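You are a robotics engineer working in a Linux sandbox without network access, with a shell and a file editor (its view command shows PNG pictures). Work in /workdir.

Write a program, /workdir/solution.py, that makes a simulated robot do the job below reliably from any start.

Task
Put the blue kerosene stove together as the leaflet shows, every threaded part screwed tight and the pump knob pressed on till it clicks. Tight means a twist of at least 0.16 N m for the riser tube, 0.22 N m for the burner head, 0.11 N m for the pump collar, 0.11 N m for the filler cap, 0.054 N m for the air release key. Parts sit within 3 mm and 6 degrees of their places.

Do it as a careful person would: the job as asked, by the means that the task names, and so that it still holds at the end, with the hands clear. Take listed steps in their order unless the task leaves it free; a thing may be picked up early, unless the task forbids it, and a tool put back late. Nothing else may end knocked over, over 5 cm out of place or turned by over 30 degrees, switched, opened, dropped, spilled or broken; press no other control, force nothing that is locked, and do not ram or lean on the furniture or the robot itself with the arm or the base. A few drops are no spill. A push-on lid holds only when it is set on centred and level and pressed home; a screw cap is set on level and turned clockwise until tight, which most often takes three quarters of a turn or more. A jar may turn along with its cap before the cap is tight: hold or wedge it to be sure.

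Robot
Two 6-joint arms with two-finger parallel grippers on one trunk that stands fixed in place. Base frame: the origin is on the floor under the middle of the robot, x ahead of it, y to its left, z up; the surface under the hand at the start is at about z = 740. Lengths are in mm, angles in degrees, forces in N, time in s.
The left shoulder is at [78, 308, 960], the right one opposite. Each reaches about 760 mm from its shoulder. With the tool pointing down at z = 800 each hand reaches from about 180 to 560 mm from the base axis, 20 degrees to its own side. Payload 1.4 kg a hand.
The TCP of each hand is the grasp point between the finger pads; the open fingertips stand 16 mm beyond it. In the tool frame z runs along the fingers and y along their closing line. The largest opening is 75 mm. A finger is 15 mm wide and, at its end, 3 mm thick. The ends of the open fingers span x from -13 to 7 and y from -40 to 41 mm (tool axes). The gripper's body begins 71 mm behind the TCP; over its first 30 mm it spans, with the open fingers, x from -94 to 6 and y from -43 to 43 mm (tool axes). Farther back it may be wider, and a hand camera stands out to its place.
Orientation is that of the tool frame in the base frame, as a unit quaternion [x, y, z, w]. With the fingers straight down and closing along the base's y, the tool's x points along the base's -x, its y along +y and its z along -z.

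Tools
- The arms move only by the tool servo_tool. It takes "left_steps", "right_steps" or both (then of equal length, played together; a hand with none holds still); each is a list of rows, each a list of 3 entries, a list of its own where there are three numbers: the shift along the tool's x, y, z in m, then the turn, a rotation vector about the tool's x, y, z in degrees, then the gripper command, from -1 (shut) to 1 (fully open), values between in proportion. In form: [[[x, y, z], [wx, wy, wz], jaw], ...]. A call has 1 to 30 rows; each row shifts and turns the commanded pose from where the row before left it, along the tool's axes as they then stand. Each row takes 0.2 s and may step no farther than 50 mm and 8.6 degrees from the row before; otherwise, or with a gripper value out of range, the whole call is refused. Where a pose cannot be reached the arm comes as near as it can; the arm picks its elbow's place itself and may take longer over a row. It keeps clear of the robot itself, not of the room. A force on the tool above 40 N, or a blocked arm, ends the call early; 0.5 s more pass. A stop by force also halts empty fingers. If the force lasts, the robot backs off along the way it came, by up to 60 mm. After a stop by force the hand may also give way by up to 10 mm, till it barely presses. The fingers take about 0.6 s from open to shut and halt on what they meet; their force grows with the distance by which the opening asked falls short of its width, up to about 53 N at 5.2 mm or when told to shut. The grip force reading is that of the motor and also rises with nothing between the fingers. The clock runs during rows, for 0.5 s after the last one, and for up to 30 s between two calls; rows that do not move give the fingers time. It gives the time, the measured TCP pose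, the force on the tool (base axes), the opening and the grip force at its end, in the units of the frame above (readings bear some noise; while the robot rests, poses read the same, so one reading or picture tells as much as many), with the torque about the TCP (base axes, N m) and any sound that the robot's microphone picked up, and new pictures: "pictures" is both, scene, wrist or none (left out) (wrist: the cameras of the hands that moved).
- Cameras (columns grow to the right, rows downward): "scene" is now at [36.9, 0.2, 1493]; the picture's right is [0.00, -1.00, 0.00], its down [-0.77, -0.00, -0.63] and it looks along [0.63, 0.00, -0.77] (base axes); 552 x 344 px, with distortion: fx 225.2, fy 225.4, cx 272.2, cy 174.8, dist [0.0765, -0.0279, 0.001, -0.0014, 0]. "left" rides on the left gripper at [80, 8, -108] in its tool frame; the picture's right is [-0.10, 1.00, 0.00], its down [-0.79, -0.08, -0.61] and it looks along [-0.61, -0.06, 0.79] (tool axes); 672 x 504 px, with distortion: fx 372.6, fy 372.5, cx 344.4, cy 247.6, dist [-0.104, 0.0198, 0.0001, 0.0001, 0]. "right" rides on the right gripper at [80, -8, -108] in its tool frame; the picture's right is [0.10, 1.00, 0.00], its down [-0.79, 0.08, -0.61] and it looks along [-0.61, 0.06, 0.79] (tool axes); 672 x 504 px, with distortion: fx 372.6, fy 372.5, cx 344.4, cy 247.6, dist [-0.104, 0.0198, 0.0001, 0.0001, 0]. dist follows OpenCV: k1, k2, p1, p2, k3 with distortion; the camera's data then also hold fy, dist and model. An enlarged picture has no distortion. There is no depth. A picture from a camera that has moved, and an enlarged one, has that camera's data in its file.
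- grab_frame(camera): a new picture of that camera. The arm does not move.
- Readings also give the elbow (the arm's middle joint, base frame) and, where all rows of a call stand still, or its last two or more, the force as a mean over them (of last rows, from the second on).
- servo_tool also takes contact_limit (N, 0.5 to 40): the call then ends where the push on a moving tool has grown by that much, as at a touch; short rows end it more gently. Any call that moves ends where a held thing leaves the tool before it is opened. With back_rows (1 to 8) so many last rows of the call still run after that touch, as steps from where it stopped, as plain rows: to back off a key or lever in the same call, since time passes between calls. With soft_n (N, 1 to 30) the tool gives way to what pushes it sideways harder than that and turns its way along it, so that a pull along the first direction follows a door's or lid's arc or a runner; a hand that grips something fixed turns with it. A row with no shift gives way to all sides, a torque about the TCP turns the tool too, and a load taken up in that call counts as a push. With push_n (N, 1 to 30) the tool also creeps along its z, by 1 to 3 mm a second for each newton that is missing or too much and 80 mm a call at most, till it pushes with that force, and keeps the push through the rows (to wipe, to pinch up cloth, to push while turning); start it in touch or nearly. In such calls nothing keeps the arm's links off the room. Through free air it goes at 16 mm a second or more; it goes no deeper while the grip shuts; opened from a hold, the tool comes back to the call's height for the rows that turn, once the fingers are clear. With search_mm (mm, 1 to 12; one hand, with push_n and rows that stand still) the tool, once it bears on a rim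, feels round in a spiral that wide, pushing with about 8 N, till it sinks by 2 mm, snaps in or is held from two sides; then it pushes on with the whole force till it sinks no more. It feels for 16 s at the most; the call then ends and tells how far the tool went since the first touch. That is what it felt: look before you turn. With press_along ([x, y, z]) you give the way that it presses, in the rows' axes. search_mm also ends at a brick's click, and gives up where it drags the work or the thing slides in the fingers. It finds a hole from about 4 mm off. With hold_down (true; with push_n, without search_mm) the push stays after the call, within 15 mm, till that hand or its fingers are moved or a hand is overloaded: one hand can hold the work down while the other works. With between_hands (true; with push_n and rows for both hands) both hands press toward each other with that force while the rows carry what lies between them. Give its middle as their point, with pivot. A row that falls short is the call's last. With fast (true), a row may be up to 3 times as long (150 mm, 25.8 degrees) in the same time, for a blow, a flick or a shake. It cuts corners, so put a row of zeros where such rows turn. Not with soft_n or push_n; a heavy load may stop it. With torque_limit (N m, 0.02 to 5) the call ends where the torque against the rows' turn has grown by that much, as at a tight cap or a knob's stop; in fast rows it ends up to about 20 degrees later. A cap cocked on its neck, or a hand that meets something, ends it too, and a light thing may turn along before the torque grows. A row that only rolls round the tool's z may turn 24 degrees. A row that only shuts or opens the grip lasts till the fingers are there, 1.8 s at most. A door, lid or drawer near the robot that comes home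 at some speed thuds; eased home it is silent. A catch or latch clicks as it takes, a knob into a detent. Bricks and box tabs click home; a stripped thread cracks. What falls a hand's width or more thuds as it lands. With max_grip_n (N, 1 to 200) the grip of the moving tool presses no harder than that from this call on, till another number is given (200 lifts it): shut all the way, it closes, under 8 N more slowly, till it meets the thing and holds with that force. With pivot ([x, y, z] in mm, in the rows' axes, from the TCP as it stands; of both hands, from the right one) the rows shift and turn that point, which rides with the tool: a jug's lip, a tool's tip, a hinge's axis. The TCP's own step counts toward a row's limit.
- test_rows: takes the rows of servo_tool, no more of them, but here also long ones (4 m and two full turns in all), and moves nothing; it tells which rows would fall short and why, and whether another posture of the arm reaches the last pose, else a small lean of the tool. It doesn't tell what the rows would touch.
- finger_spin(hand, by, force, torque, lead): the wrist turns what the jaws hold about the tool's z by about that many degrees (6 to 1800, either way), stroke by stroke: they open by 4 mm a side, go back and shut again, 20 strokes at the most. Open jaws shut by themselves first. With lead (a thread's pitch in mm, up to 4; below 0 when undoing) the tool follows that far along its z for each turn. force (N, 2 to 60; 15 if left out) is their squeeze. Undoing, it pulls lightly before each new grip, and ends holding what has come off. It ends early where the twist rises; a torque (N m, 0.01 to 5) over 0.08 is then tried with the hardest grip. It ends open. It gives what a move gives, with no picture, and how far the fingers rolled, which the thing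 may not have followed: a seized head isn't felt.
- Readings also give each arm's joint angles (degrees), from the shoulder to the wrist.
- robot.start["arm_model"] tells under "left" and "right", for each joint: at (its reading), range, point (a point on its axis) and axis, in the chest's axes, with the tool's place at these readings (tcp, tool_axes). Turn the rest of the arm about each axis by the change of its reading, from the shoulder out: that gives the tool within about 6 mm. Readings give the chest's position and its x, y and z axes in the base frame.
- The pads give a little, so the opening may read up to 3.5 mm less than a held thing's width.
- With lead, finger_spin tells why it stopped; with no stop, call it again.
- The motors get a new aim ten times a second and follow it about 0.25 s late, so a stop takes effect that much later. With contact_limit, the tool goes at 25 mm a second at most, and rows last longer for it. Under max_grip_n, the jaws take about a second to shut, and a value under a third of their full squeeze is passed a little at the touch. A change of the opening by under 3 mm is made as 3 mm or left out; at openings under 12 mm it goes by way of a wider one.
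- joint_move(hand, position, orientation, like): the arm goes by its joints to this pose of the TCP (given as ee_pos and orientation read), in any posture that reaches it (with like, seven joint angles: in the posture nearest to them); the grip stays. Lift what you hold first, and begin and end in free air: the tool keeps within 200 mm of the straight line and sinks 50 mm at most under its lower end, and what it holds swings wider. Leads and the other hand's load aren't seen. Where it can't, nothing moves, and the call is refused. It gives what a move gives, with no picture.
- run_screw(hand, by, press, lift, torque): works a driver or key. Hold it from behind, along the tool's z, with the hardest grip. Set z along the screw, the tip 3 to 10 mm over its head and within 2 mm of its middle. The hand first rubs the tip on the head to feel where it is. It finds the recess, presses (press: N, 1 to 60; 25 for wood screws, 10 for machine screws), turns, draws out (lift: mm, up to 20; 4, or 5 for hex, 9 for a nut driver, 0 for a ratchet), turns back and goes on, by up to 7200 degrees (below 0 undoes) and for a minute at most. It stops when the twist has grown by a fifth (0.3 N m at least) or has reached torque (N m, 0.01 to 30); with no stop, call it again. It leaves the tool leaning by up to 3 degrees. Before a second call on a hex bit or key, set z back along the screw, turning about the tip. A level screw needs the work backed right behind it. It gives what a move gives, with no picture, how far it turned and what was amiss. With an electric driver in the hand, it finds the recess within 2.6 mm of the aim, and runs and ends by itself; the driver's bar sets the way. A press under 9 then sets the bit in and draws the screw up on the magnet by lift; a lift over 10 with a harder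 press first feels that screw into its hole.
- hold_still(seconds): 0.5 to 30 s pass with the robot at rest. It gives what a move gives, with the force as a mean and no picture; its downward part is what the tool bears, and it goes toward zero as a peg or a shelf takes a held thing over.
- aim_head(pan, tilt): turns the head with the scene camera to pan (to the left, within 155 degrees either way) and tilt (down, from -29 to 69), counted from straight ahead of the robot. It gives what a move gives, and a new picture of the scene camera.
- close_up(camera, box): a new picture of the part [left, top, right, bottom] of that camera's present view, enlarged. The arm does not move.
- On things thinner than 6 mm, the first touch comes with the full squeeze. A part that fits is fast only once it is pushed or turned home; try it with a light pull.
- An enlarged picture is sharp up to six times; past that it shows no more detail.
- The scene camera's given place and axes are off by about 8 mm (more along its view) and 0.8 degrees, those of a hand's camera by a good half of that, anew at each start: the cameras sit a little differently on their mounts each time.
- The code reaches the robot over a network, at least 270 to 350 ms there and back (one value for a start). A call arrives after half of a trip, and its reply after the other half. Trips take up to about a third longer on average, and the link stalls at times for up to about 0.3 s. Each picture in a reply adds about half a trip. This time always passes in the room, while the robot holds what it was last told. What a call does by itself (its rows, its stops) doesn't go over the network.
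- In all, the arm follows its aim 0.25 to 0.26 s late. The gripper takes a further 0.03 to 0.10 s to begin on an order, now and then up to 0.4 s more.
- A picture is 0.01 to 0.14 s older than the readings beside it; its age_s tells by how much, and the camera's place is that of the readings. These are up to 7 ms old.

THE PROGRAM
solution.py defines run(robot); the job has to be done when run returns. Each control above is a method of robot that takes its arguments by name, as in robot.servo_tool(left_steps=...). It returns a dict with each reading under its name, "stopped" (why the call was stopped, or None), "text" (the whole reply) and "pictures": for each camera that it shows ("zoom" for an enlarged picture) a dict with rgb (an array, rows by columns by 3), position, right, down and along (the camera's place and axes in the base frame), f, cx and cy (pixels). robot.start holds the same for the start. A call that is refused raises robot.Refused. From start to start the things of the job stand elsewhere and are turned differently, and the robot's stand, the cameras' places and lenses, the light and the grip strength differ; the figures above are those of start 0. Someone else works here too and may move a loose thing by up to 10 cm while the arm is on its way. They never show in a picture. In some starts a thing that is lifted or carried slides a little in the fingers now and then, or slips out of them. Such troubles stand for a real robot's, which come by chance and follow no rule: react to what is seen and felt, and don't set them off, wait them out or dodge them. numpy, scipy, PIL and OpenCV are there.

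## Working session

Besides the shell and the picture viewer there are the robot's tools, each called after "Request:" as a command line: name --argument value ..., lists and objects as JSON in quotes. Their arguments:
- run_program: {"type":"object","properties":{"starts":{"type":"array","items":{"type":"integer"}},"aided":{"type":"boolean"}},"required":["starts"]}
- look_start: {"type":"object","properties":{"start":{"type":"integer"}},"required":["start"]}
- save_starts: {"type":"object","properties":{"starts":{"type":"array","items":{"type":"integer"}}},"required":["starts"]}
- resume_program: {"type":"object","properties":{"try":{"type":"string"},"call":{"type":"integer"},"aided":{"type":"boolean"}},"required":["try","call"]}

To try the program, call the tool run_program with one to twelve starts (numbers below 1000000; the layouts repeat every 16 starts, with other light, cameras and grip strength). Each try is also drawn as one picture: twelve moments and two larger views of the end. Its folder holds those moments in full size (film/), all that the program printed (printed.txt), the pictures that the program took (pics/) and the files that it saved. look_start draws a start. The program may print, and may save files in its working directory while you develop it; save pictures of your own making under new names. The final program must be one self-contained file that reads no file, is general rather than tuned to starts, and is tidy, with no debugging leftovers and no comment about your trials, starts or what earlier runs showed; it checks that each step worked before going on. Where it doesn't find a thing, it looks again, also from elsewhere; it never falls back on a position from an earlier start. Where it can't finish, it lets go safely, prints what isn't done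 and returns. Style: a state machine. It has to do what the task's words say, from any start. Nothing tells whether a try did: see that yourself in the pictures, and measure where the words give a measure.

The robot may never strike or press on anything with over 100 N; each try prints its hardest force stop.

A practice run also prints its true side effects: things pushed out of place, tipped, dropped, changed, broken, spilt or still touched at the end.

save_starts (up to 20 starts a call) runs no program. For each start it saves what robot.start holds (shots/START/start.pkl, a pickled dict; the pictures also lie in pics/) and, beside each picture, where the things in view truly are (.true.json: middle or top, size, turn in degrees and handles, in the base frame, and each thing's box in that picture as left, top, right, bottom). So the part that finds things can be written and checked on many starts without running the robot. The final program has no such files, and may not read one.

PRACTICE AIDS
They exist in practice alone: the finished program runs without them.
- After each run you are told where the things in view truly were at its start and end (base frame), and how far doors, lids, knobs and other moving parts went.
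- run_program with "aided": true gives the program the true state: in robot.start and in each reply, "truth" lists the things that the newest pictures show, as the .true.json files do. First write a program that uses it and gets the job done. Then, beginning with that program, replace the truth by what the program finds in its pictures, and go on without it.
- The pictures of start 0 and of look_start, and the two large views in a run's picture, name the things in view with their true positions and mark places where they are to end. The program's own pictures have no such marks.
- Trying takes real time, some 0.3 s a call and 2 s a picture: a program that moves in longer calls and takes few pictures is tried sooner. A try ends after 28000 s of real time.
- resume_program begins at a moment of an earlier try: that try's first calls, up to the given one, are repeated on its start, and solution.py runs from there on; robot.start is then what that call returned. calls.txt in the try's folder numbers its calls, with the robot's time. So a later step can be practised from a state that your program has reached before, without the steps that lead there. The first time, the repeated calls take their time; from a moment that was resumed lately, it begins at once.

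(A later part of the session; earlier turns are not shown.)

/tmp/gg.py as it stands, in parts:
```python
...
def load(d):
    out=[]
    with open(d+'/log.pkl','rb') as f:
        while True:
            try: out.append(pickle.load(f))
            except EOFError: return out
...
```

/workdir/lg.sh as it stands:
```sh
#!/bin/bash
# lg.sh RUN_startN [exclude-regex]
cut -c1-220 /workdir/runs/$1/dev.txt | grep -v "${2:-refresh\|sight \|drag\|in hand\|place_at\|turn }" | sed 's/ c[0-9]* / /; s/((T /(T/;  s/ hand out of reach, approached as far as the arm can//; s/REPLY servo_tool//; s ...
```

Request:
run_program --starts '[320,324,330,322,328,323,327,329,321,331,325,333]' --aided true

```text
start 320: the program ran to its end; ended at 708 s after 271 calls; force stops 0; side effects: none; picture: runs/021_start320/film.png
truly, at the start (base frame, mm): stove tank middle [518.0, 37.0, 801.0], turned -97.0 degrees; priming cup middle [452.0, -246.0, 746.0], turned -87.0 degrees; inner burner cap middle [618.0, -169.0, 749.0], turned -102.0 degrees; outer burner cap middle [583.0, -254.0, 754.0], turned -79.0 degrees; stove leg middle [402.0, 407.0, 827.0], turned -170.0 degrees; stove leg middle [411.0, 358.0, 827.0], turned -170.0 degrees; stove leg middle [419.0, 309.0, 827.0], turned -170.0 degrees; pot ring middle [617.0, 382.0, 750.0], turned -77.0 degrees; pump plunger middle [413.0, 257.0, 800.0], turned -80.0 degrees; riser tube middle [443.0, -183.0, 769.0], turned -75.0 degrees; burner head middle [435.0, -328.0, 763.0], turned -77.0 degrees; pump collar middle [522.0, -309.0, 747.0], turned -69.0 degrees; pump knob middle [679.0, -345.0, 751.0], turned -121.0 degrees; filler cap middle [401.0, 504.0, 752.0], turned -72.0 degrees; air release key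 middle [548.0, -362.0, 751.0], turned -83.0 degrees; stove leg rack middle [412.0, 333.0, 759.0], turned -80.0 degrees
truly, at the end (base frame, mm): stove tank middle [309.0, -24.0, 801.0], turned -89.0 degrees; priming cup middle [308.0, 44.0, 822.0], turned -59.0 degrees; outer burner cap middle [309.0, 45.0, 866.0], turned -32.0 degrees; stove leg middle [402.0, 407.0, 827.0], turned -170.0 degrees; stove leg middle [411.0, 358.0, 827.0], turned -170.0 degrees; stove leg middle [419.0, 309.0, 827.0], turned -170.0 degrees; pot ring middle [617.0, 382.0, 750.0], turned -77.0 degrees; pump plunger middle [413.0, 257.0, 800.0], turned -80.0 degrees; riser tube middle [308.0, 45.0, 799.0], turned -44.0 degrees; burner head middle [308.0, 45.0, 841.0], turned -58.0 degrees; pump collar middle [522.0, -309.0, 747.0], turned -69.0 degrees; pump knob middle [679.0, -345.0, 751.0], turned -121.0 degrees; filler cap middle [401.0, 504.0, 752.0], turned -72.0 degrees; air release key middle [548.0, -362.0, 751.0], turned -83.0 degrees; stove leg rack middle [412.0, 333.0, 759.0], turned -80.0 degrees
Setback: the priming cup does not slide down
Setback: the fingers have lost the burner head
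The stove is put together.

start 324: the program ran to its end; ended at 852 s after 348 calls; force stops 0; side effects: none; picture: runs/021_start324/film.png
truly, at the start (base frame, mm): stove tank middle [512.0, -10.0, 801.0], turned -96.0 degrees; priming cup middle [405.0, -281.0, 746.0], turned -79.0 degrees; inner burner cap middle [549.0, -233.0, 749.0], turned -108.0 degrees; outer burner cap middle [671.0, -269.0, 754.0], turned -99.0 degrees; stove leg middle [457.0, 370.0, 827.0], turned 167.0 degrees; stove leg middle [445.0, 321.0, 827.0], turned 167.0 degrees; stove leg middle [434.0, 272.0, 827.0], turned 167.0 degrees; pot ring middle [657.0, 271.0, 750.0], turned -74.0 degrees; pump plunger middle [408.0, 227.0, 800.0], turned -103.0 degrees; riser tube middle [497.0, -232.0, 769.0], turned -103.0 degrees; burner head middle [469.0, -373.0, 763.0], turned -87.0 degrees; pump collar middle [629.0, -343.0, 747.0], turned -74.0 degrees; pump knob middle [564.0, -355.0, 751.0], turned -83.0 degrees; filler cap middle [411.0, 466.0, 752.0], turned -54.0 degrees; air release key middle [513.0, -311.0, 751.0], turned -54.0 degrees; stove leg rack middle [437.0, 297.0, 759.0], turned -103.0 degrees
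truly, at the end (base frame, mm): stove tank middle [329.0, -26.0, 801.0], turned -89.0 degrees; priming cup middle [328.0, 42.0, 822.0], turned -47.0 degrees; outer burner cap middle [328.0, 42.0, 866.0], turned -54.0 degrees; stove leg middle [457.0, 370.0, 827.0], turned 167.0 degrees; stove leg middle [445.0, 321.0, 827.0], turned 167.0 degrees; stove leg middle [434.0, 272.0, 827.0], turned 167.0 degrees; pot ring middle [657.0, 271.0, 750.0], turned -74.0 degrees; pump plunger middle [408.0, 227.0, 800.0], turned -103.0 degrees; riser tube middle [328.0, 42.0, 799.0], turned -45.0 degrees; burner head middle [328.0, 42.0, 841.0], turned -43.0 degrees; filler cap middle [466.0, -82.0, 752.0], turned -137.0 degrees; stove leg rack middle [437.0, 297.0, 759.0], turned -103.0 degrees; leaflet middle [895.0, 35.0, 873.0], turned -88.0 degrees
Setback: the fingers stand at 0.0 mm instead of 33
Setback: the fingers have lost the burner head

start 330: the simulator could not run this start; take another

start 322: the simulator could not run this start; take another

start 328: the simulator could not run this start; take another

start 323: the program ran to its end; ended at 855 s after 352 calls; force stops 0; side effects: pstove gland is still touched; picture: runs/021_start323/film.png
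truly, at the start (base frame, mm): stove tank middle [540.0, 37.0, 801.0], turned -92.0 degrees; priming cup middle [486.0, -247.0, 746.0], turned -85.0 degrees; inner burner cap middle [492.0, -185.0, 749.0], turned -72.0 degrees; outer burner cap middle [612.0, -199.0, 754.0], turned -90.0 degrees; stove leg middle [515.0, 400.0, 827.0], turned 154.0 degrees; stove leg middle [493.0, 356.0, 827.0], turned 154.0 degrees; stove leg middle [471.0, 311.0, 827.0], turned 154.0 degrees; pot ring middle [665.0, 354.0, 750.0], turned -76.0 degrees; pump plunger middle [436.0, 272.0, 800.0], turned -116.0 degrees; riser tube middle [421.0, -170.0, 769.0], turned -75.0 degrees; burner head middle [407.0, -235.0, 763.0], turned -109.0 degrees; pump collar middle [483.0, -321.0, 747.0], turned -63.0 degrees; pump knob middle [587.0, -301.0, 751.0], turned -83.0 degrees; filler cap middle [424.0, 492.0, 752.0], turned -105.0 degrees; air release key middle [403.0, -371.0, 751.0], turned -54.0 degrees; stove leg rack middle [480.0, 334.0, 759.0], turned -116.0 degrees
truly, at the end (base frame, mm): stove tank middle [341.0, -23.0, 801.0], turned -86.0 degrees; priming cup middle [486.0, -247.0, 746.0], turned -85.0 degrees; inner burner cap middle [492.0, -185.0, 749.0], turned -72.0 degrees; outer burner cap middle [612.0, -199.0, 754.0], turned -90.0 degrees; stove leg middle [333.0, 109.0, 827.0], turned 94.0 degrees; stove leg middle [283.0, 10.0, 827.0], turned -147.0 degrees; stove leg middle [394.0, 17.0, 827.0], turned -27.0 degrees; pot ring middle [667.0, 353.0, 750.0], turned -77.0 degrees; pump plunger middle [376.0, -117.0, 850.0], turned -163.0 degrees; riser tube middle [308.0, -405.0, 769.0], turned 121.0 degrees; burner head middle [407.0, -235.0, 763.0], turned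 -109.0 degrees; pump collar middle [376.0, -117.0, 859.0], turned 1.0 degrees; pump knob middle [587.0, -301.0, 751.0], turned -83.0 degrees; filler cap middle [424.0, 492.0, 752.0], turned -105.0 degrees; air release key middle [403.0, -371.0, 751.0], turned -54.0 degrees; stove leg rack middle [479.0, 335.0, 759.0], turned -116.0 degrees
Setback: the fingers stand at 0.0 mm instead of 24
Setback: the fingers stand at 0.0 mm instead of 24
Setback: the fingers stand at 0.0 mm instead of 24
Not done: pot ring, pump plunger, pump collar, pump knob
Setback: the pump collar is not where it was
Setback: the pump collar does not go in

start 327: the program ran to its end; ended at 852 s after 347 calls; force stops 0; side effects: pstove gland is still touched; picture: runs/021_start327/film.png
truly, at the start (base frame, mm): stove tank middle [653.0, 39.0, 801.0], turned -89.0 degrees; priming cup middle [504.0, -244.0, 746.0], turned -95.0 degrees; inner burner cap middle [569.0, -225.0, 749.0], turned -124.0 degrees; outer burner cap middle [622.0, -281.0, 754.0], turned -103.0 degrees; stove leg middle [431.0, 347.0, 827.0], turned 169.0 degrees; stove leg middle [422.0, 298.0, 827.0], turned 169.0 degrees; stove leg middle [412.0, 249.0, 827.0], turned 169.0 degrees; pot ring middle [598.0, 310.0, 750.0], turned -84.0 degrees; pump plunger middle [388.0, 203.0, 800.0], turned -101.0 degrees; riser tube middle [468.0, -138.0, 769.0], turned -57.0 degrees; burner head middle [381.0, -203.0, 763.0], turned -55.0 degrees; pump collar middle [553.0, -322.0, 747.0], turned -79.0 degrees; pump knob middle [657.0, -357.0, 751.0], turned -89.0 degrees; filler cap middle [357.0, 450.0, 752.0], turned -71.0 degrees; air release key middle [470.0, -425.0, 751.0], turned -104.0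 degrees; stove leg rack middle [415.0, 274.0, 759.0], turned -101.0 degrees
truly, at the end (base frame, mm): stove tank middle [364.0, -33.0, 801.0], turned -105.0 degrees; priming cup middle [504.0, -244.0, 746.0], turned -95.0 degrees; inner burner cap middle [569.0, -225.0, 749.0], turned -124.0 degrees; outer burner cap middle [622.0, -281.0, 754.0], turned -103.0 degrees; stove leg middle [431.0, 347.0, 827.0], turned 169.0 degrees; stove leg middle [422.0, 298.0, 827.0], turned 169.0 degrees; stove leg middle [412.0, 249.0, 827.0], turned 169.0 degrees; pot ring middle [598.0, 310.0, 750.0], turned -84.0 degrees; pump plunger middle [367.0, -134.0, 850.0], turned 148.0 degrees; riser tube middle [364.0, -414.0, 769.0], turned -119.0 degrees; burner head middle [378.0, -295.0, 763.0], turned -77.0 degrees; pump collar middle [364.0, -135.0, 896.0], turned -123.0 degrees; pump knob middle [458.0, -538.0, 751.0], turned -129.0 degrees; filler cap middle [310.0, -119.0, 858.0], turned 149.0 degrees; air release key middle [310.0, -119.0, 875.0], turned 31.0 degrees; stove leg rack middle [415.0, 274.0, 759.0], turned -101.0 degrees
Setback: the fingers stand at 13.7 mm instead of 4.2
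Setback: the pump collar does not go in

start 329: the program ran to its end; ended at 812 s after 314 calls; force stops 0; side effects: none; picture: runs/021_start329/film.png
truly, at the start (base frame, mm): stove tank middle [514.0, 34.0, 801.0], turned -91.0 degrees; priming cup middle [358.0, -139.0, 746.0], turned -127.0 degrees; inner burner cap middle [528.0, -219.0, 749.0], turned -106.0 degrees; outer burner cap middle [579.0, -263.0, 754.0], turned -92.0 degrees; stove leg middle [446.0, 420.0, 827.0], turned -176.0 degrees; stove leg middle [450.0, 370.0, 827.0], turned -176.0 degrees; stove leg middle [453.0, 320.0, 827.0], turned -176.0 degrees; pot ring middle [607.0, 296.0, 750.0], turned -90.0 degrees; pump plunger middle [442.0, 269.0, 800.0], turned -86.0 degrees; riser tube middle [450.0, -163.0, 769.0], turned -98.0 degrees; burner head middle [391.0, -292.0, 763.0], turned -76.0 degrees; pump collar middle [530.0, -356.0, 747.0], turned -90.0 degrees; pump knob middle [688.0, -223.0, 751.0], turned -80.0 degrees; filler cap middle [618.0, 496.0, 752.0], turned -97.0 degrees; air release key middle [468.0, -268.0, 751.0], turned -86.0 degrees; stove leg rack middle [449.0, 345.0, 759.0], turned -86.0 degrees
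truly, at the end (base frame, mm): stove tank middle [326.0, -20.0, 801.0], turned -88.0 degrees; priming cup middle [305.0, -391.0, 746.0], turned 136.0 degrees; inner burner cap middle [528.0, -219.0, 749.0], turned -106.0 degrees; outer burner cap middle [579.0, -263.0, 754.0], turned -92.0 degrees; stove leg middle [446.0, 420.0, 827.0], turned -176.0 degrees; stove leg middle [450.0, 370.0, 827.0], turned -176.0 degrees; stove leg middle [453.0, 320.0, 827.0], turned -176.0 degrees; pot ring middle [607.0, 296.0, 750.0], turned -90.0 degrees; pump plunger middle [361.0, -113.0, 850.0], turned 160.0 degrees; riser tube middle [450.0, -163.0, 769.0], turned -98.0 degrees; burner head middle [391.0, -292.0, 763.0], turned -76.0 degrees; pump collar middle [368.0, -108.0, 889.0], turned -68.0 degrees; pump knob middle [487.0, -453.0, 751.0], turned -81.0 degrees; filler cap middle [298.0, -118.0, 858.0], turned 141.0 degrees; air release key middle [468.0, -268.0, 751.0], turned -86.0 degrees; stove leg rack middle [449.0, 345.0, 759.0], turned -86.0 degrees
Setback: the fingers have lost the filler cap
Setback: the fingers have lost the filler cap
Not done: filler cap, air release key, pump plunger, pump collar, pump knob
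Setback: the pump collar does not go in
Setback: the fingers stand at 0.0 mm instead of 32
Setback: the pump collar is nowhere in sight
Not done: pump collar, pump knob
The stove is put together.

start 321: the simulator could not run this start; take another

start 331: the program ran to its end; ended at 747 s after 314 calls; force stops 0; side effects: none; picture: runs/021_start331/film.png
truly, at the start (base frame, mm): stove tank middle [641.0, 53.0, 801.0], turned -93.0 degrees; priming cup middle [410.0, -177.0, 746.0], turned -89.0 degrees; inner burner cap middle [531.0, -213.0, 749.0], turned -93.0 degrees; outer burner cap middle [602.0, -236.0, 754.0], turned -64.0 degrees; stove leg middle [376.0, 401.0, 827.0], turned -152.0 degrees; stove leg middle [399.0, 357.0, 827.0], turned -152.0 degrees; stove leg middle [422.0, 313.0, 827.0], turned -152.0 degrees; pot ring middle [655.0, 406.0, 750.0], turned -80.0 degrees; pump plunger middle [432.0, 262.0, 800.0], turned -62.0 degrees; riser tube middle [484.0, -144.0, 769.0], turned -63.0 degrees; burner head middle [400.0, -337.0, 763.0], turned -117.0 degrees; pump collar middle [464.0, -256.0, 747.0], turned -110.0 degrees; pump knob middle [575.0, -337.0, 751.0], turned -129.0 degrees; filler cap middle [471.0, 540.0, 752.0], turned -76.0 degrees; air release key middle [595.0, -394.0, 751.0], turned -108.0 degrees; stove leg rack middle [408.0, 334.0, 759.0], turned -62.0 degrees
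truly, at the end (base frame, mm): stove tank middle [329.0, -24.0, 801.0], turned -88.0 degrees; priming cup middle [291.0, -401.0, 746.0], turned -133.0 degrees; inner burner cap middle [531.0, -213.0, 749.0], turned -93.0 degrees; outer burner cap middle [602.0, -236.0, 754.0], turned -64.0 degrees; stove leg middle [376.0, 401.0, 827.0], turned -152.0 degrees; stove leg middle [399.0, 357.0, 827.0], turned -152.0 degrees; stove leg middle [422.0, 313.0, 827.0], turned -152.0 degrees; pot ring middle [655.0, 406.0, 750.0], turned -80.0 degrees; pump plunger middle [362.0, -119.0, 850.0], turned 159.0 degrees; riser tube middle [484.0, -419.0, 769.0], turned -101.0 degrees; burner head middle [400.0, -337.0, 763.0], turned -117.0 degrees; pump collar middle [361.0, -120.0, 859.0], turned -106.0 degrees; pump knob middle [575.0, -337.0, 751.0], turned -129.0 degrees; filler cap middle [471.0, 540.0, 752.0], turned -76.0 degrees; air release key middle [595.0, -394.0, 751.0], turned -108.0 degrees; stove leg rack middle [408.0, 334.0, 759.0], turned -62.0 degrees
Setback: the pump collar does not go in
Setback: the pump collar does not go in
Setback: the fingers have lost the pump collar
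Not done: pump collar, pump knob
The stove is put together.

start 325: the program ran to its end; ended at 629 s after 243 calls; force stops 0; side effects: none; picture: runs/021_start325/film.png
truly, at the start (base frame, mm): stove tank middle [539.0, -1.0, 801.0], turned -99.0 degrees; priming cup middle [384.0, -223.0, 746.0], turned -105.0 degrees; inner burner cap middle [566.0, -206.0, 749.0], turned -73.0 degrees; outer burner cap middle [460.0, -213.0, 754.0], turned -88.0 degrees; stove leg middle [496.0, 373.0, 827.0], turned -180.0 degrees; stove leg middle [496.0, 323.0, 827.0], turned -180.0 degrees; stove leg middle [496.0, 273.0, 827.0], turned -180.0 degrees; pot ring middle [666.0, 331.0, 750.0], turned -96.0 degrees; pump plunger middle [481.0, 223.0, 800.0], turned -90.0 degrees; riser tube middle [388.0, -134.0, 769.0], turned -84.0 degrees; burner head middle [464.0, -365.0, 763.0], turned -93.0 degrees; pump collar middle [594.0, -320.0, 747.0], turned -110.0 degrees; pump knob middle [589.0, -263.0, 751.0], turned -129.0 degrees; filler cap middle [590.0, 489.0, 752.0], turned -56.0 degrees; air release key middle [518.0, -492.0, 751.0], turned -111.0 degrees; stove leg rack middle [493.0, 298.0, 759.0], turned -90.0 degrees
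truly, at the end (base frame, mm): stove tank middle [318.0, -26.0, 801.0], turned -88.0 degrees; priming cup middle [384.0, -223.0, 746.0], turned -105.0 degrees; inner burner cap middle [566.0, -206.0, 749.0], turned -73.0 degrees; outer burner cap middle [460.0, -213.0, 754.0], turned -88.0 degrees; stove leg middle [496.0, 373.0, 827.0], turned -180.0 degrees; stove leg middle [496.0, 323.0, 827.0], turned -180.0 degrees; stove leg middle [496.0, 273.0, 827.0], turned -180.0 degrees; pot ring middle [666.0, 331.0, 750.0], turned -96.0 degrees; pump plunger middle [350.0, -122.0, 850.0], turned 156.0 degrees; riser tube middle [331.0, -331.0, 769.0], turned -41.0 degrees; burner head middle [464.0, -365.0, 763.0], turned -93.0 degrees; pump collar middle [350.0, -122.0, 859.0], turned -51.0 degrees; pump knob middle [310.0, -484.0, 751.0], turned -169.0 degrees; filler cap middle [290.0, -124.0, 858.0], turned -146.0 degrees; air release key middle [518.0, -493.0, 751.0], turned -111.0 degrees; stove leg rack middle [493.0, 298.0, 759.0], turned -90.0 degrees
Setback: the fingers stand at 13.4 mm instead of 4.2
Setback: the fingers have lost the filler cap
Not done: filler cap, air release key, pump plunger, pump collar, pump knob
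Setback: the fingers have lost the pump collar
Setback: the fingers have lost the pump collar
Not done: pump collar, pump knob
The stove is put together.

start 333: the program ran to its end; ended at 717 s after 298 calls; force stops 0; side effects: none; picture: runs/021_start333/film.png
truly, at the start (base frame, mm): stove tank middle [576.0, 35.0, 801.0], turned -95.0 degrees; priming cup middle [391.0, -206.0, 746.0], turned -54.0 degrees; inner burner cap middle [541.0, -165.0, 749.0], turned -73.0 degrees; outer burner cap middle [568.0, -236.0, 754.0], turned -99.0 degrees; stove leg middle [394.0, 404.0, 827.0], turned 168.0 degrees; stove leg middle [384.0, 355.0, 827.0], turned 168.0 degrees; stove leg middle [374.0, 306.0, 827.0], turned 168.0 degrees; pot ring middle [554.0, 332.0, 750.0], turned -95.0 degrees; pump plunger middle [349.0, 260.0, 800.0], turned -102.0 degrees; riser tube middle [398.0, -139.0, 769.0], turned -89.0 degrees; burner head middle [487.0, -322.0, 763.0], turned -81.0 degrees; pump collar middle [459.0, -244.0, 747.0], turned -85.0 degrees; pump knob middle [733.0, -267.0, 751.0], turned -125.0 degrees; filler cap middle [479.0, 540.0, 752.0], turned -91.0 degrees; air release key middle [590.0, -389.0, 751.0], turned -103.0 degrees; stove leg rack middle [377.0, 331.0, 759.0], turned -102.0 degrees
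truly, at the end (base frame, mm): stove tank middle [319.0, -22.0, 801.0], turned -88.0 degrees; priming cup middle [391.0, -206.0, 746.0], turned -54.0 degrees; inner burner cap middle [541.0, -165.0, 749.0], turned -73.0 degrees; outer burner cap middle [568.0, -236.0, 754.0], turned -99.0 degrees; stove leg middle [314.0, 110.0, 827.0], turned 92.0 degrees; stove leg middle [263.0, 12.0, 827.0], turned -148.0 degrees; stove leg middle [374.0, 17.0, 827.0], turned -28.0 degrees; pot ring middle [319.0, 44.0, 902.0], turned -177.0 degrees; pump plunger middle [353.0, -117.0, 850.0], turned -148.0 degrees; riser tube middle [319.0, -298.0, 769.0], turned -80.0 degrees; burner head middle [487.0, -322.0, 763.0], turned -81.0 degrees; pump collar middle [353.0, -117.0, 859.0], turned -100.0 degrees; pump knob middle [733.0, -267.0, 751.0], turned -125.0 degrees; filler cap middle [479.0, 540.0, 752.0], turned -91.0 degrees; air release key middle [590.0, -389.0, 751.0], turned -103.0 degrees; stove leg rack middle [376.0, 329.0, 759.0], turned -102.0 degrees
Setback: the pump knob is out of reach
Setback: the pump knob is out of reach
Setback: the pump knob is out of reach
Not done: pump knob
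The stove is put together.
```

```bash
cd /workdir; ls runs | grep ^021; for n in 330 322 328 321; do echo == $n; ls runs/021_start$n 2>/dev/null | head; tail -n 3 runs/021_start$n/dev.txt | cut -c1-200; done; ./lg.sh 021_start320 | grep -v "wrist\|shove\|STATE" | sed -n 1,140p | cut -c1-170
```

```text
021_start320
021_start321
021_start322
021_start323
021_start324
021_start325
021_start327
021_start328
021_start329
021_start330
021_start331
021_start333
== 330
dev.txt
log.pkl
p
pics
printed.txt
solution.py
554s c229 p43 sight tank 5 [-2.2 2.7 .94 -.17 .24 .12] .95 289
563s c231 p43 place_at ([-.30 -.85 -.99])
567s c232 p43 shut 48.8 [-.21 -.77 -.04] (T [.12 -.24] 78.0 124.0 24.0 0)
== 322
dev.txt
log.pkl
p
pics
printed.txt
solution.py
572s c258 p60  lower 6 2.5 [.36 .38 2.3] .19 32.0 (T [164.9 -31.3] 109.0 133.0 -111.0 0)
572s c258 p60  VERDICT filler cap True truly True
572s c258 p60 STATE screw
== 328
dev.txt
log.pkl
p
pics
printed.txt
solution.py
578s c244 p53 STATE recover
584s c248 p53 STATE fetch
584s c248 p53 ===== air release key
== 321
dev.txt
log.pkl
p
pics
printed.txt
solution.py
585s c230 p43   wrist [.49 -.17] 13.4
588s c231 p43   wrist [.11 -.17] 12.9
597s c232 p43   wrist [-.20 -.09] 12.4
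41s p10 left fingers [-4.4 -1.8 1.3] .97
56s p13 right fingers [2 -1.5 -4.6] .96
72s p16 haul [322 40.0] 18 ()
92s p18 tank grips (17.2 22.4)
150s p24 tank [318.2 45.6 740.0] -89 (T [308.8 44.3] -89 0) (True True True True True)
168s p25 before right inner burner cap 28 -4 [2.4 5.5 0 0 0 0]
176s p25 shut 20.8 [-1.3 .64 -.74] (T [220.7 306.4] 0 18 -13 0)
188s p25 put inner burner cap [483.2 -453.1 740.0] (T[506 151.4] 0 18 -53 0))
192s p26 before right outer burner cap 20 4.1 [1.7 -.40 0 0 0 0]
199s p26 shut 39.2 [-.83 .45 -1.3] (T [306 269.9] 0 28 11 0)
211s p26 put outer burner cap [350 -406 740.0] (T[454.7 18.3] 0 28 -10 0))
211s p26 ===== riser tube
215s p27 before right riser tube 0 5.7 [3.4 5.6 0 0 0 7.1]
224s p27 shut 24.6 [-.10 0 1.4] (T [232.6 131.2] 0 57 15 0)
226s p27 tip 6 0 [-.60 -.80 0] [52.7 46.7 77.8 53.2 -1.9 5.7] (-105 75)
230s p29 measured [-3.1 -1.1 24.0] 4.9 24.6 (T [3.2 -4.9] 52 112 45 5)
230s p29 try 0
240s p29  landed [-2.6 -2 8.9] 6 24.6 (T [6.2 -3.9] 37 97 45 6)
250s p29  lower 3 2.5 [.16 .97 5.1] .26 24.6 (T [.29 .19] 35 92 45 0)
250s p29  VERDICT riser tube True truly True
252s p29  stroke 75 h 5.1 tw 0.36 free 1 lag [0. 0. 0.] [-.16 -1 4.8] .24 24.8 (T [.29 .19] 35 92 -29 0)
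259s p29  stroke 255 h 4.9 tw 0.32 free 1 lag [ 2.1  0.  -1.7] [-3.4 1.8 7.8] .44 24.8 (T [.29 .19] 34 91 151 0)
267s p29  stroke 435 h 4.4 tw 0.29 free 1 lag [ 4.   0.  -2.9] [-3.3 1.7 6.3] .68 25 (T [.29 .19] 34 91 -29 0)
274s p29  stroke 615 h 3.9 tw 0.41 free 1 lag [ 4.   0.  -3.3] [-2.8 .92 4.5] .48 24.8 (T [.29 .19] 33 90 151 0)
281s p29  stroke 795 h 3.4 tw 0.33 free 1 lag [ 4.   0.  -3.7] [-2.7 .54 4.1] .39 24.8 (T [.29 .19] 32 89 -29 0)
288s p29  stroke 975 h 2.9 tw 0.37 free 1 lag [ 4.   0.  -3.3] [-2.8 .40 2.3] .26 24.8 (T [.28 -.81] 32 89 151 0)
296s p29  stroke 1155 h 2.4 tw 0.38 free 1 lag [ 4.  0. -3.] [-2.4 .94 1.9] .28 24.8 (T [.28 -.81] 31 88 -29 0)
303s p29  stroke 1335 h 1.9 tw 0.40 free 1 lag [ 4.  0. -3.] [-3.1 1 1.8] .41 24.8 (T [-.71 .20] 30 87 151 0)
309s p29  twist 0.16 at -98.2 [-2.2 -1.4 3.0] .65 24.6 (T [-.71 .20] 30 87 144 0)
310s p29  twist 0.29 at -93.5 [-2 -1.2 3.1] .45 24.6 (T [-.71 .20] 30 87 139 0)
312s p29  twist 0.31 at -88.9 [-2.2 -1.6 3.1] .47 24.6 (T [-.71 .20] 30 87 134 0)
313s p29  twist 0.28 at -84.2 [-2.4 -1.8 3.1] .52 24.6 (T [-.71 .20] 30 87 130 0)
314s p29  twist 0.14 at -78.7 [-2.8 -1.8 3.0] .86 24.6 (T [-.71 .20] 30 87 124 0)
316s p29  twist 0.24 at -73.7 [-2.4 -1.3 3.0] .59 24.6 (T [-.71 .20] 30 87 119 0)
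319s p29  stroke 1484 h 1.6 tw 0.67 free 0 lag [ 4.  0. -3.] [-11.3 5 2.7] 1.6 26.8 (T [-.72 -.80] 30 87 45 0)
325s p29  twist 0.93 at -102.2 [-2.6 -1.00 2.2] .93 27.6 (T [-.72 -.80] 30 87 45 0)
330s p31 SITS riser tube [-.06 -.70 -.48 -.16 -.24 17.5] .91 206 (T [-.72 -.80] 30 87 45 0)
330s p31 ===== priming cup
339s p32 before right priming cup 0 -6.8 [.61 2.5 0 0 0 0]
346s p32 shut 47.2 [-.36 .29 -.80] (T [294.8 139.1] 0 13 1 0)
348s p32 tip 10 0 [-.60 -.80 0] [52.6 40 80.8 52.4 -1.8 5.6] (-120 90)
353s p34 measured [-2.5 3.2 23.3] 15.4 47.2 (T [2.2 -6.8] 100 123 33 9)
353s p34 try 0
363s p34  landed [-2.5 -2.6 8.7] 9.5 47 (T [8.2 -5.0] 89 106 32 3)
367s p34 try 1
375s p34  landed [-3.5 -1.9 7.6] 9.1 47 (T [7.2 -5.9] 88 105 32 3)
379s p34 try 2
391s p34  landed [-2.6 -5.3 5.4] 8.7 46.8 (T [12.2 -5.0] 86 102 31 2)
393s p34  lower 2 2.5 [.20 -1.4 5.4] .53 46.8 (T [6.3 -.92] 85 104 31 6)
393s p34  VERDICT priming cup True truly False
395s p34  lower 0 1.5 [.33 -.77 5.6] .48 46.8 (T [6.3 -.92] 85 104 31 6)
398s p34  stirred [.60 -1.1 5.8] .47 46.8 (T [6.3 -.92] 85 104 31 6)
400s p34 SETBACK Trouble('the priming cup does not slide down')
401s p34 tip 10 0 [-.60 -.80 0] [52.2 45.3 70.8 63.4 -.72 4.9] (-105 105)
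403s p36 measured [-.94 -7.3 36.0] 6.3 46.8 (T [8.3 -2.0] 110 128 31 4)
403s p36 try 0
416s p36  landed [-1.8 -2.7 10.2] 9.5 46.8 (T [3.2 -4.9] 83 104 31 7)
426s p36  lower 2 2.5 [.64 .38 -.74] .93 46.8 (T [.29 .19] 74 90 30 3)
426s p36  VERDICT priming cup True truly True
427s p36  lower 0 1.5 [.22 .48 -.30] .91 46.8 (T [.29 .19] 74 90 30 3)
432s p38 SITS priming cup [-.20 .24 -.22 .28 .33 2.3] .84 205 (T [.29 .19] 75 88 30 0)
432s p38 ===== burner head
439s p39 before right burner head 0 -3.5 [2.1 .76 0 0 0 0]
446s p39 shut 48 [.45 -.33 .77] (T [373.5 120.7] 0 47 13 1)
448s p39 tip 6 0 [-.60 -.80 0] [52.7 42.8 70.8 64.2 -1.9 5.5] (-120 90)
453s p41 measured [-6.7 -.47 24.1] 4.4 48 (T [1.2 -7.8] 99 151 60 6)
453s p41 try 0
463s p41  landed [-2.4 -2.4 8.9] 5.5 48 (T [4.2 -2.9] 83 136 59 7)
473s p41  lower 3 2.5 [-1.1 .58 5.1] .43 48 (T [-.72 -.80] 83 129 60 0)
473s p41  VERDICT burner head True truly True
475s p41  stroke 90 h 5.1 tw 0.35 free 1 lag [0. 0. 0.] [.98 -.20 5.4] .28 48.2 (T [-.72 -.80] 83 129 -29 0)
483s p41  stroke 300 h 4.8 tw 0.30 free 1 lag [ 1.6  0.  -4. ] [-1.9 2.7 11.6] .90 48.6 (T [-.72 -.80] 82 128 124 0)
491s p41  stroke 510 h 4.3 tw 0.33 free 1 lag [ 2.7  0.  -4. ] [-1.1 2.2 7.1] .74 48.8 (T [-.72 -.80] 81 127 -86 0)
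499s p41  stroke 720 h 3.7 tw 0.29 free 1 lag [ 3.4  0.  -4. ] [-.58 1.5 6.6] .48 49.2 (T [-.72 -.80] 81 127 67 0)
507s p41  stroke 930 h 3.1 tw 0.37 free 1 lag [ 3.1  0.  -4. ] [1.2 .57 6.8] .08 49.4 (T [-.72 -.80] 80 126 -141 0)
515s p41  stroke 1140 h 2.5 tw 0.31 free 1 lag [ 2.9  0.  -4. ] [.79 .43 4.6] .09 49.6 (T [-.72 -.80] 79 125 11 0)
523s p41  stroke 1350 h 1.9 tw 0.31 free 1 lag [ 2.7  0.  -4. ] [.70 .34 3.3] .13 49.6 (T [-.72 -.80] 78 124 163 0)
530s p41  twist 0.08 at -112.4 [.36 -1.2 4.9] .19 49.2 (T [-.72 -.80] 78 124 159 0)
531s p41  twist 0.07 at -106.4 [.51 -1.7 4.8] .11 49.2 (T [-.72 -.80] 78 124 153 0)
536s p41  {'stopped': 'stopped in row 12 (right hand): the held thing left the tool; the commanded pose is now the measured one', 'stopped in row 12 (right hand)': 'the h
537s p41 SETBACK Trouble('the fingers have lost the burner head')
543s p43 SITS burner head [-.25 -.15 .07 -.20 .32 .24] 1 160 (T [-.72 -.80] 78 124 49 0)
560s p44 shut 48.8 [.63 1.2 1.9] (T [-.71 .20] 78 124 49 0)
560s p44 tip 6 0 [-.59 -.81 0] [57.4 41 74.4 62.7 -2.8 -35.7] (-74.1 135.9)
564s p44  stroke 136 h -0 tw 0.51 free 0 lag [0. 0. 0.] [-.79 4.6 -1.2] 1.6 48.2 (T [-.71 .20] 78 124 33 0)
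572s p44  twist 0.78 at -69.9 [-.87 1.2 -2.2] .06 48.8 (T [-.71 .20] 78 124 32 0)
586s p46 SITS burner head [-.09 .04 -.12 .27 .02 1.9] .99 162 (T [-.71 .20] 78 124 31 0)
586s p46 ===== inner burner cap
595s p47 before right inner burner cap 0 4.3 [2.7 .99 0 0 0 0]
603s p47 shut 20.8 [-.36 .65 -.22] (T [506 153.4] 0 18 -53 0)
606s p47 tip 6 0 [-.60 -.80 0] [52.7 42.7 67.1 67.7 -1.9 5.6] (-120 90)
612s p49 measured [-3.1 1.3 51.0] 8.1 20.8 (T [-.78 -3.8] 161 184 20 9)
612s p49 try 0
622s p49  landed [-2.4 -.19 7.7] 5.5 20.8 (T [1.3 -.83] 119 140 18 7)
626s p49  lower 2 2.5 [-.77 .64 -.38] .33 20.8 (T [-.72 -.80] 112 130 18 1)
626s p49  VERDICT inner burner cap True truly True
628s p49  lower 0 1.5 [.31 -.18 .10] .32 20.8 (T [-.72 -.80] 112 130 18 1)
638s p51 SITS inner burner cap [.03 -.72 2.6 -.05 -.35 6.7] 1 76 (T [-.72 -.80] 112 130 19 0)
638s p51 ===== outer burner cap
649s p52 before right outer burner cap 0 .21 [2.7 -.53 0 0 0 0]
657s p52 shut 39.2 [.20 -.12 -.99] (T [454.7 19.3] 0 28 -10 0)
660s p52 tip 4 0 [-.60 -.80 0] [52.8 45.3 62.7 71.8 -1.9 5.6] (-120 90)
665s p54 measured [9.7 -15.3 34.9] 4.9 39.2 (T [15.4 8.9] 146 177 59 4)
665s p54 try 0
680s p54  landed [1.7 1.7 6.4] 3.5 39.2 (T [-.65 3.2] 118 148 57 2)
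691s p54  lower 0 2.5 [-1.1 2 -.14] 1.1 39.2 (T [-.69 1.2] 112 142 57 2)
691s p54  VERDICT outer burner cap True truly True
692s p54  lower 0 1.5 [-.43 -.09 .08] .99 39.2 (T [-.69 1.2] 112 142 57 2)
699s p56 SITS outer burner cap [.21 .42 .57 2.3 3 .51] .99 201 (T [-.69 1.2] 112 140 57 0)
```

```bash
cd /workdir; free -m; cat runs/021_start330/printed.txt | tail -5; grep -h "left the tool" runs/021_*/dev.txt | cut -c1-60; cat > rp.py <<'EOF'
import pickle,sys
def entries(d):
    f=open(f'/workdir/runs/{d}/log.pkl','rb')
    while True:
        try: yield pickle.load(f)
        except Exception: return
if __name__=='__main__':
  d,a,b=sys.argv[1],float(sys.argv[2]),float(sys.argv[3])
  for e in entries(d):
    if not e[0].startswith('note') and a<=e[2].get('time_s',-1)<=b:
        s='right' if 'right_steps' in e[1] or e[1].get('hand')=='right' else 'left'
        st=e[1].get(s+'_steps',[])
        print(e[2]['time_s'],e[0],{k:v for k,v in e[1].items() if 'steps' not in k and k not in('position','orientation','like')},''.join('S' if r[2]==-1 else 'o' for r in st),round(sum(r[1][2] for r in st),1),'roll',e[2].get(s+'_joint angles',[0])[-1],'w',e[2].get(s+'_grip_width'),e[2].get(s+'_grip_force'),'F',e[2].get(s+'_wrist_force'),e[2].get('heard') or '',(e[2].get('stopped') or '')[:70])
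EOF
python3 rp.py 021_start320 520 575
```

```text
               total        used        free      shared  buff/cache   available
Mem:            3984         368        3368          13         480        3616
Swap:              0           0           0
Setback: the fingers stand at 0.0 mm instead of 41.4
Setback: the fingers have lost the burner head
536s c203 p41 REPLY servo_tool {'stopped': 'stopped in row 1
855s c352 p65 REPLY servo_tool {'stopped': 'stopped in row 2
199s c79 p27 REPLY servo_tool {'stopped': 'stopped in row 6 
570s c233 p42 REPLY servo_tool {'stopped': 'stopped in row 1
381s c142 p32 REPLY servo_tool {'stopped': 'stopped in row 9
581s c226 p42 REPLY servo_tool {'stopped': 'stopped in row 8
619s c239 p45 REPLY servo_tool {'stopped': 'stopped in row 7
372s c134 p31 REPLY servo_tool {'stopped': 'stopped in row 8
402s c148 p34 REPLY servo_tool {'stopped': 'stopped in row 2
667s c267 p44 REPLY servo_tool {'stopped': 'stopped in row 7
184s c69 p25 REPLY servo_tool {'stopped': 'stopped in row 5 
541s c220 p40 REPLY servo_tool {'stopped': 'stopped in row 1
737s c310 p43 REPLY servo_tool {'stopped': 'stopped in row 8
523.4 servo_tool {'fast': True, 'max_grip_n': 15} SoooooooooooooSSSSSSSSSSSSSS -0.3 roll 89.4 w 49.6 16.1 F [5.7, 7.1, -0.5]  
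528.3 servo_tool {'fast': True, 'max_grip_n': 200} SoooooooooooooS -211.8 roll -107.0 w 49.2 52.8 F [3.8, 4.4, -0.5]  
529.8 servo_tool {} SSS 8.4 roll -100.7 w 49.2 52.7 F [-6.5, -10.2, 0.2]  
531.1 servo_tool {} SS 5.9 roll -94.7 w 49.2 53.3 F [-6.9, -11.1, 0.1]  
535.5 servo_tool {'fast': True, 'max_grip_n': 15} SSSSSSSSSSSS 197.1 roll 90.0 w 21.6 1.4 F [1.2, -0.5, 0.7]  stopped in row 12 (right hand): the held thing left the tool; the comm
536.6 joint_move {'hand': 'right'}  0 roll 90.0 w 2.0 0.3 F [2.9, 0.1, 0.4]  
537.7 servo_tool {'max_grip_n': 200} o 0.0 roll -1.2 w 75.0 0.0 F [0.7, -0.2, 0.1]  
539.4 servo_tool {} Soo 0.4 roll 90.0 w 24.0 0.0 F [2.0, 1.5, 0.3]  
541.5 servo_tool {'fast': False} oooooo -0.3 roll 89.8 w 24.0 0.0 F [-1.2, 0.2, -3.9]  
542.6 servo_tool {'max_grip_n': 200} o 0.0 roll 89.8 w 24.0 0.0 F [-0.6, -0.6, -3.7]  
549.9 servo_tool {'fast': True} ooooooooooooooo -137.3 roll -36.3 w 74.8 0.1 F [-4.4, -7.9, -1.5]  
553.3 servo_tool {'fast': False} oooo 0.8 roll -36.2 w 74.8 0.1 F [-1.3, -3.6, 1.6]  
555.4 servo_tool {'fast': False} oooooo -0.1 roll -36.0 w 74.8 0.1 F [1.7, 0.8, 3.6]  
556.7 servo_tool {} oo -0.2 roll -36.0 w 74.8 0.0 F [1.8, 1.6, 2.6]  
558.1 servo_tool {} oo 0.0 roll -36.0 w 74.8 0.1 F [-3.0, -4.1, -0.5]  
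559.7 servo_tool {} SS 0.0 roll -36.0 w 48.8 53.4 F [-1.6, -4.5, -0.4]  
563.9 servo_tool {'fast': True, 'max_grip_n': 15} SSSSSSSSS 136.7 roll 88.3 w 48.2 13.1 F [3.6, 4.3, 0.4]  
568.8 servo_tool {'fast': True, 'max_grip_n': 200} SoooooooooooooS -211.1 roll -105.8 w 48.8 52.9 F [2.6, 7.4, 0.9]  
572.2 servo_tool {} SSS 8.7 roll -103.2 w 48.8 53.1 F [-5.8, -12.8, 0.1]  
```

```bash
cd /workdir; grep -h WRECK runs/021_*/dev.txt | cut -c1-120
```

```text
534s c206 p38  WRECK 0.12 rolled 0.2 w 4.1 (124.0 146.0 -61.0 0) (-85.0)
535s c207 p38  WRECK 0.27 rolled 0.4 w 4.1 (124.0 146.0 -61.0 0) (-85.0)
536s c208 p38  WRECK 0.40 rolled 0.9 w 4.1 (124.0 146.0 -61.0 0) (-85.0)
538s c209 p38  WRECK 0.57 rolled 1.3 w 4.3 (124.0 146.0 -61.0 0) (-85.0)
539s c210 p38  WRECK 0.78 rolled 1.9 w 4.3 (124.0 146.0 -61.0 0) (-85.0)
540s c211 p38  WRECK 1.01 rolled 2.5 w 4.3 (124.0 146.0 -61.0 0) (-85.0)
542s c212 p38  WRECK 1.13 rolled 4.2 w 4.8 (124.0 146.0 -61.0 0) (-86.0)
543s c213 p38  WRECK 1.25 rolled 6.0 w 5.0 (124.0 146.0 -61.0 0) (-86.0)
378s c143 p31  WRECK 0.17 rolled -0.1 w 31.2 (106.0 130.0 -107.0 0) (-87.0)
379s c144 p31  WRECK 0.36 rolled -0.1 w 31.2 (106.0 130.0 -107.0 0) (-87.0)
381s c145 p31  WRECK 0.58 rolled 0.1 w 31.2 (106.0 130.0 -107.0 0) (-87.0)
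382s c146 p31  WRECK 0.84 rolled 0.3 w 31.2 (106.0 130.0 -107.0 0) (-87.0)
383s c147 p31  WRECK 1.18 rolled 0.4 w 31.2 (106.0 130.0 -107.0 0) (-87.0)
384s c148 p31  WRECK 0.96 rolled 4.2 w 31.6 (106.0 130.0 -107.0 0) (-89.0)
386s c149 p31  WRECK 0.50 rolled 9.1 w 31.6 (106.0 130.0 -107.0 0) (-94.0)
387s c150 p31  WRECK 0.51 rolled 10.7 w 31.6 (106.0 131.0 -107.0 0) (-95.0)
388s c151 p31  WRECK 0.51 rolled 12.2 w 31.6 (106.0 131.0 -107.0 0) (-97.0)
389s c152 p31  WRECK 0.65 rolled 13.0 w 31.6 (106.0 131.0 -107.0 0) (-98.0)
391s c153 p31  WRECK 0.52 rolled 15.6 w 31.6 (106.0 131.0 -107.0 1) (-100.0)
392s c154 p31  WRECK 0.50 rolled 17.3 w 31.6 (106.0 131.0 -107.0 1) (-102.0)
393s c155 p31  WRECK 0.52 rolled 18.8 w 31.6 (106.0 131.0 -106.0 1) (-104.0)
394s c156 p31  WRECK 0.73 rolled 19.2 w 31.6 (106.0 131.0 -107.0 1) (-104.0)
305s c114 p28  WRECK 0.17 rolled -0.1 w 27.5 (30.0 87.0 -15.0 0) (-87.0)
306s c115 p28  WRECK 0.35 rolled -0.0 w 27.5 (30.0 87.0 -15.0 0) (-87.0)
307s c116 p28  WRECK 0.59 rolled -0.0 w 27.5 (30.0 87.0 -15.0 0) (-87.0)
308s c117 p28  WRECK 0.83 rolled 0.3 w 27.5 (30.0 87.0 -15.0 0) (-87.0)
310s c118 p28  WRECK 0.93 rolled 1.8 w 27.5 (30.0 87.0 -15.0 0) (-87.0)
311s c119 p28  WRECK 0.81 rolled 4.7 w 27.8 (30.0 87.0 -15.0 0) (-87.0)
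312s c120 p28  WRECK 0.82 rolled 6.7 w 27.8 (30.0 87.0 -15.0 0) (-87.0)
313s c121 p28  WRECK 0.81 rolled 8.8 w 27.8 (30.0 87.0 -15.0 0) (-87.0)
314s c122 p28  WRECK 0.76 rolled 11.1 w 28.0 (30.0 87.0 -15.0 0) (-87.0)
316s c123 p28  WRECK 0.78 rolled 13.0 w 28.0 (30.0 87.0 -15.0 0) (-87.0)
317s c124 p28  WRECK 0.75 rolled 15.1 w 28.2 (30.0 87.0 -15.0 0) (-87.0)
318s c125 p28  WRECK 0.68 rolled 17.5 w 28.2 (30.0 87.0 -15.0 0) (-87.0)
319s c126 p28  WRECK 0.61 rolled 19.7 w 28.0 (30.0 87.0 -15.0 0) (-87.0)
320s c127 p28  WRECK 0.45 rolled 22.4 w 27.7 (31.0 88.0 -15.0 0) (-86.0)
```

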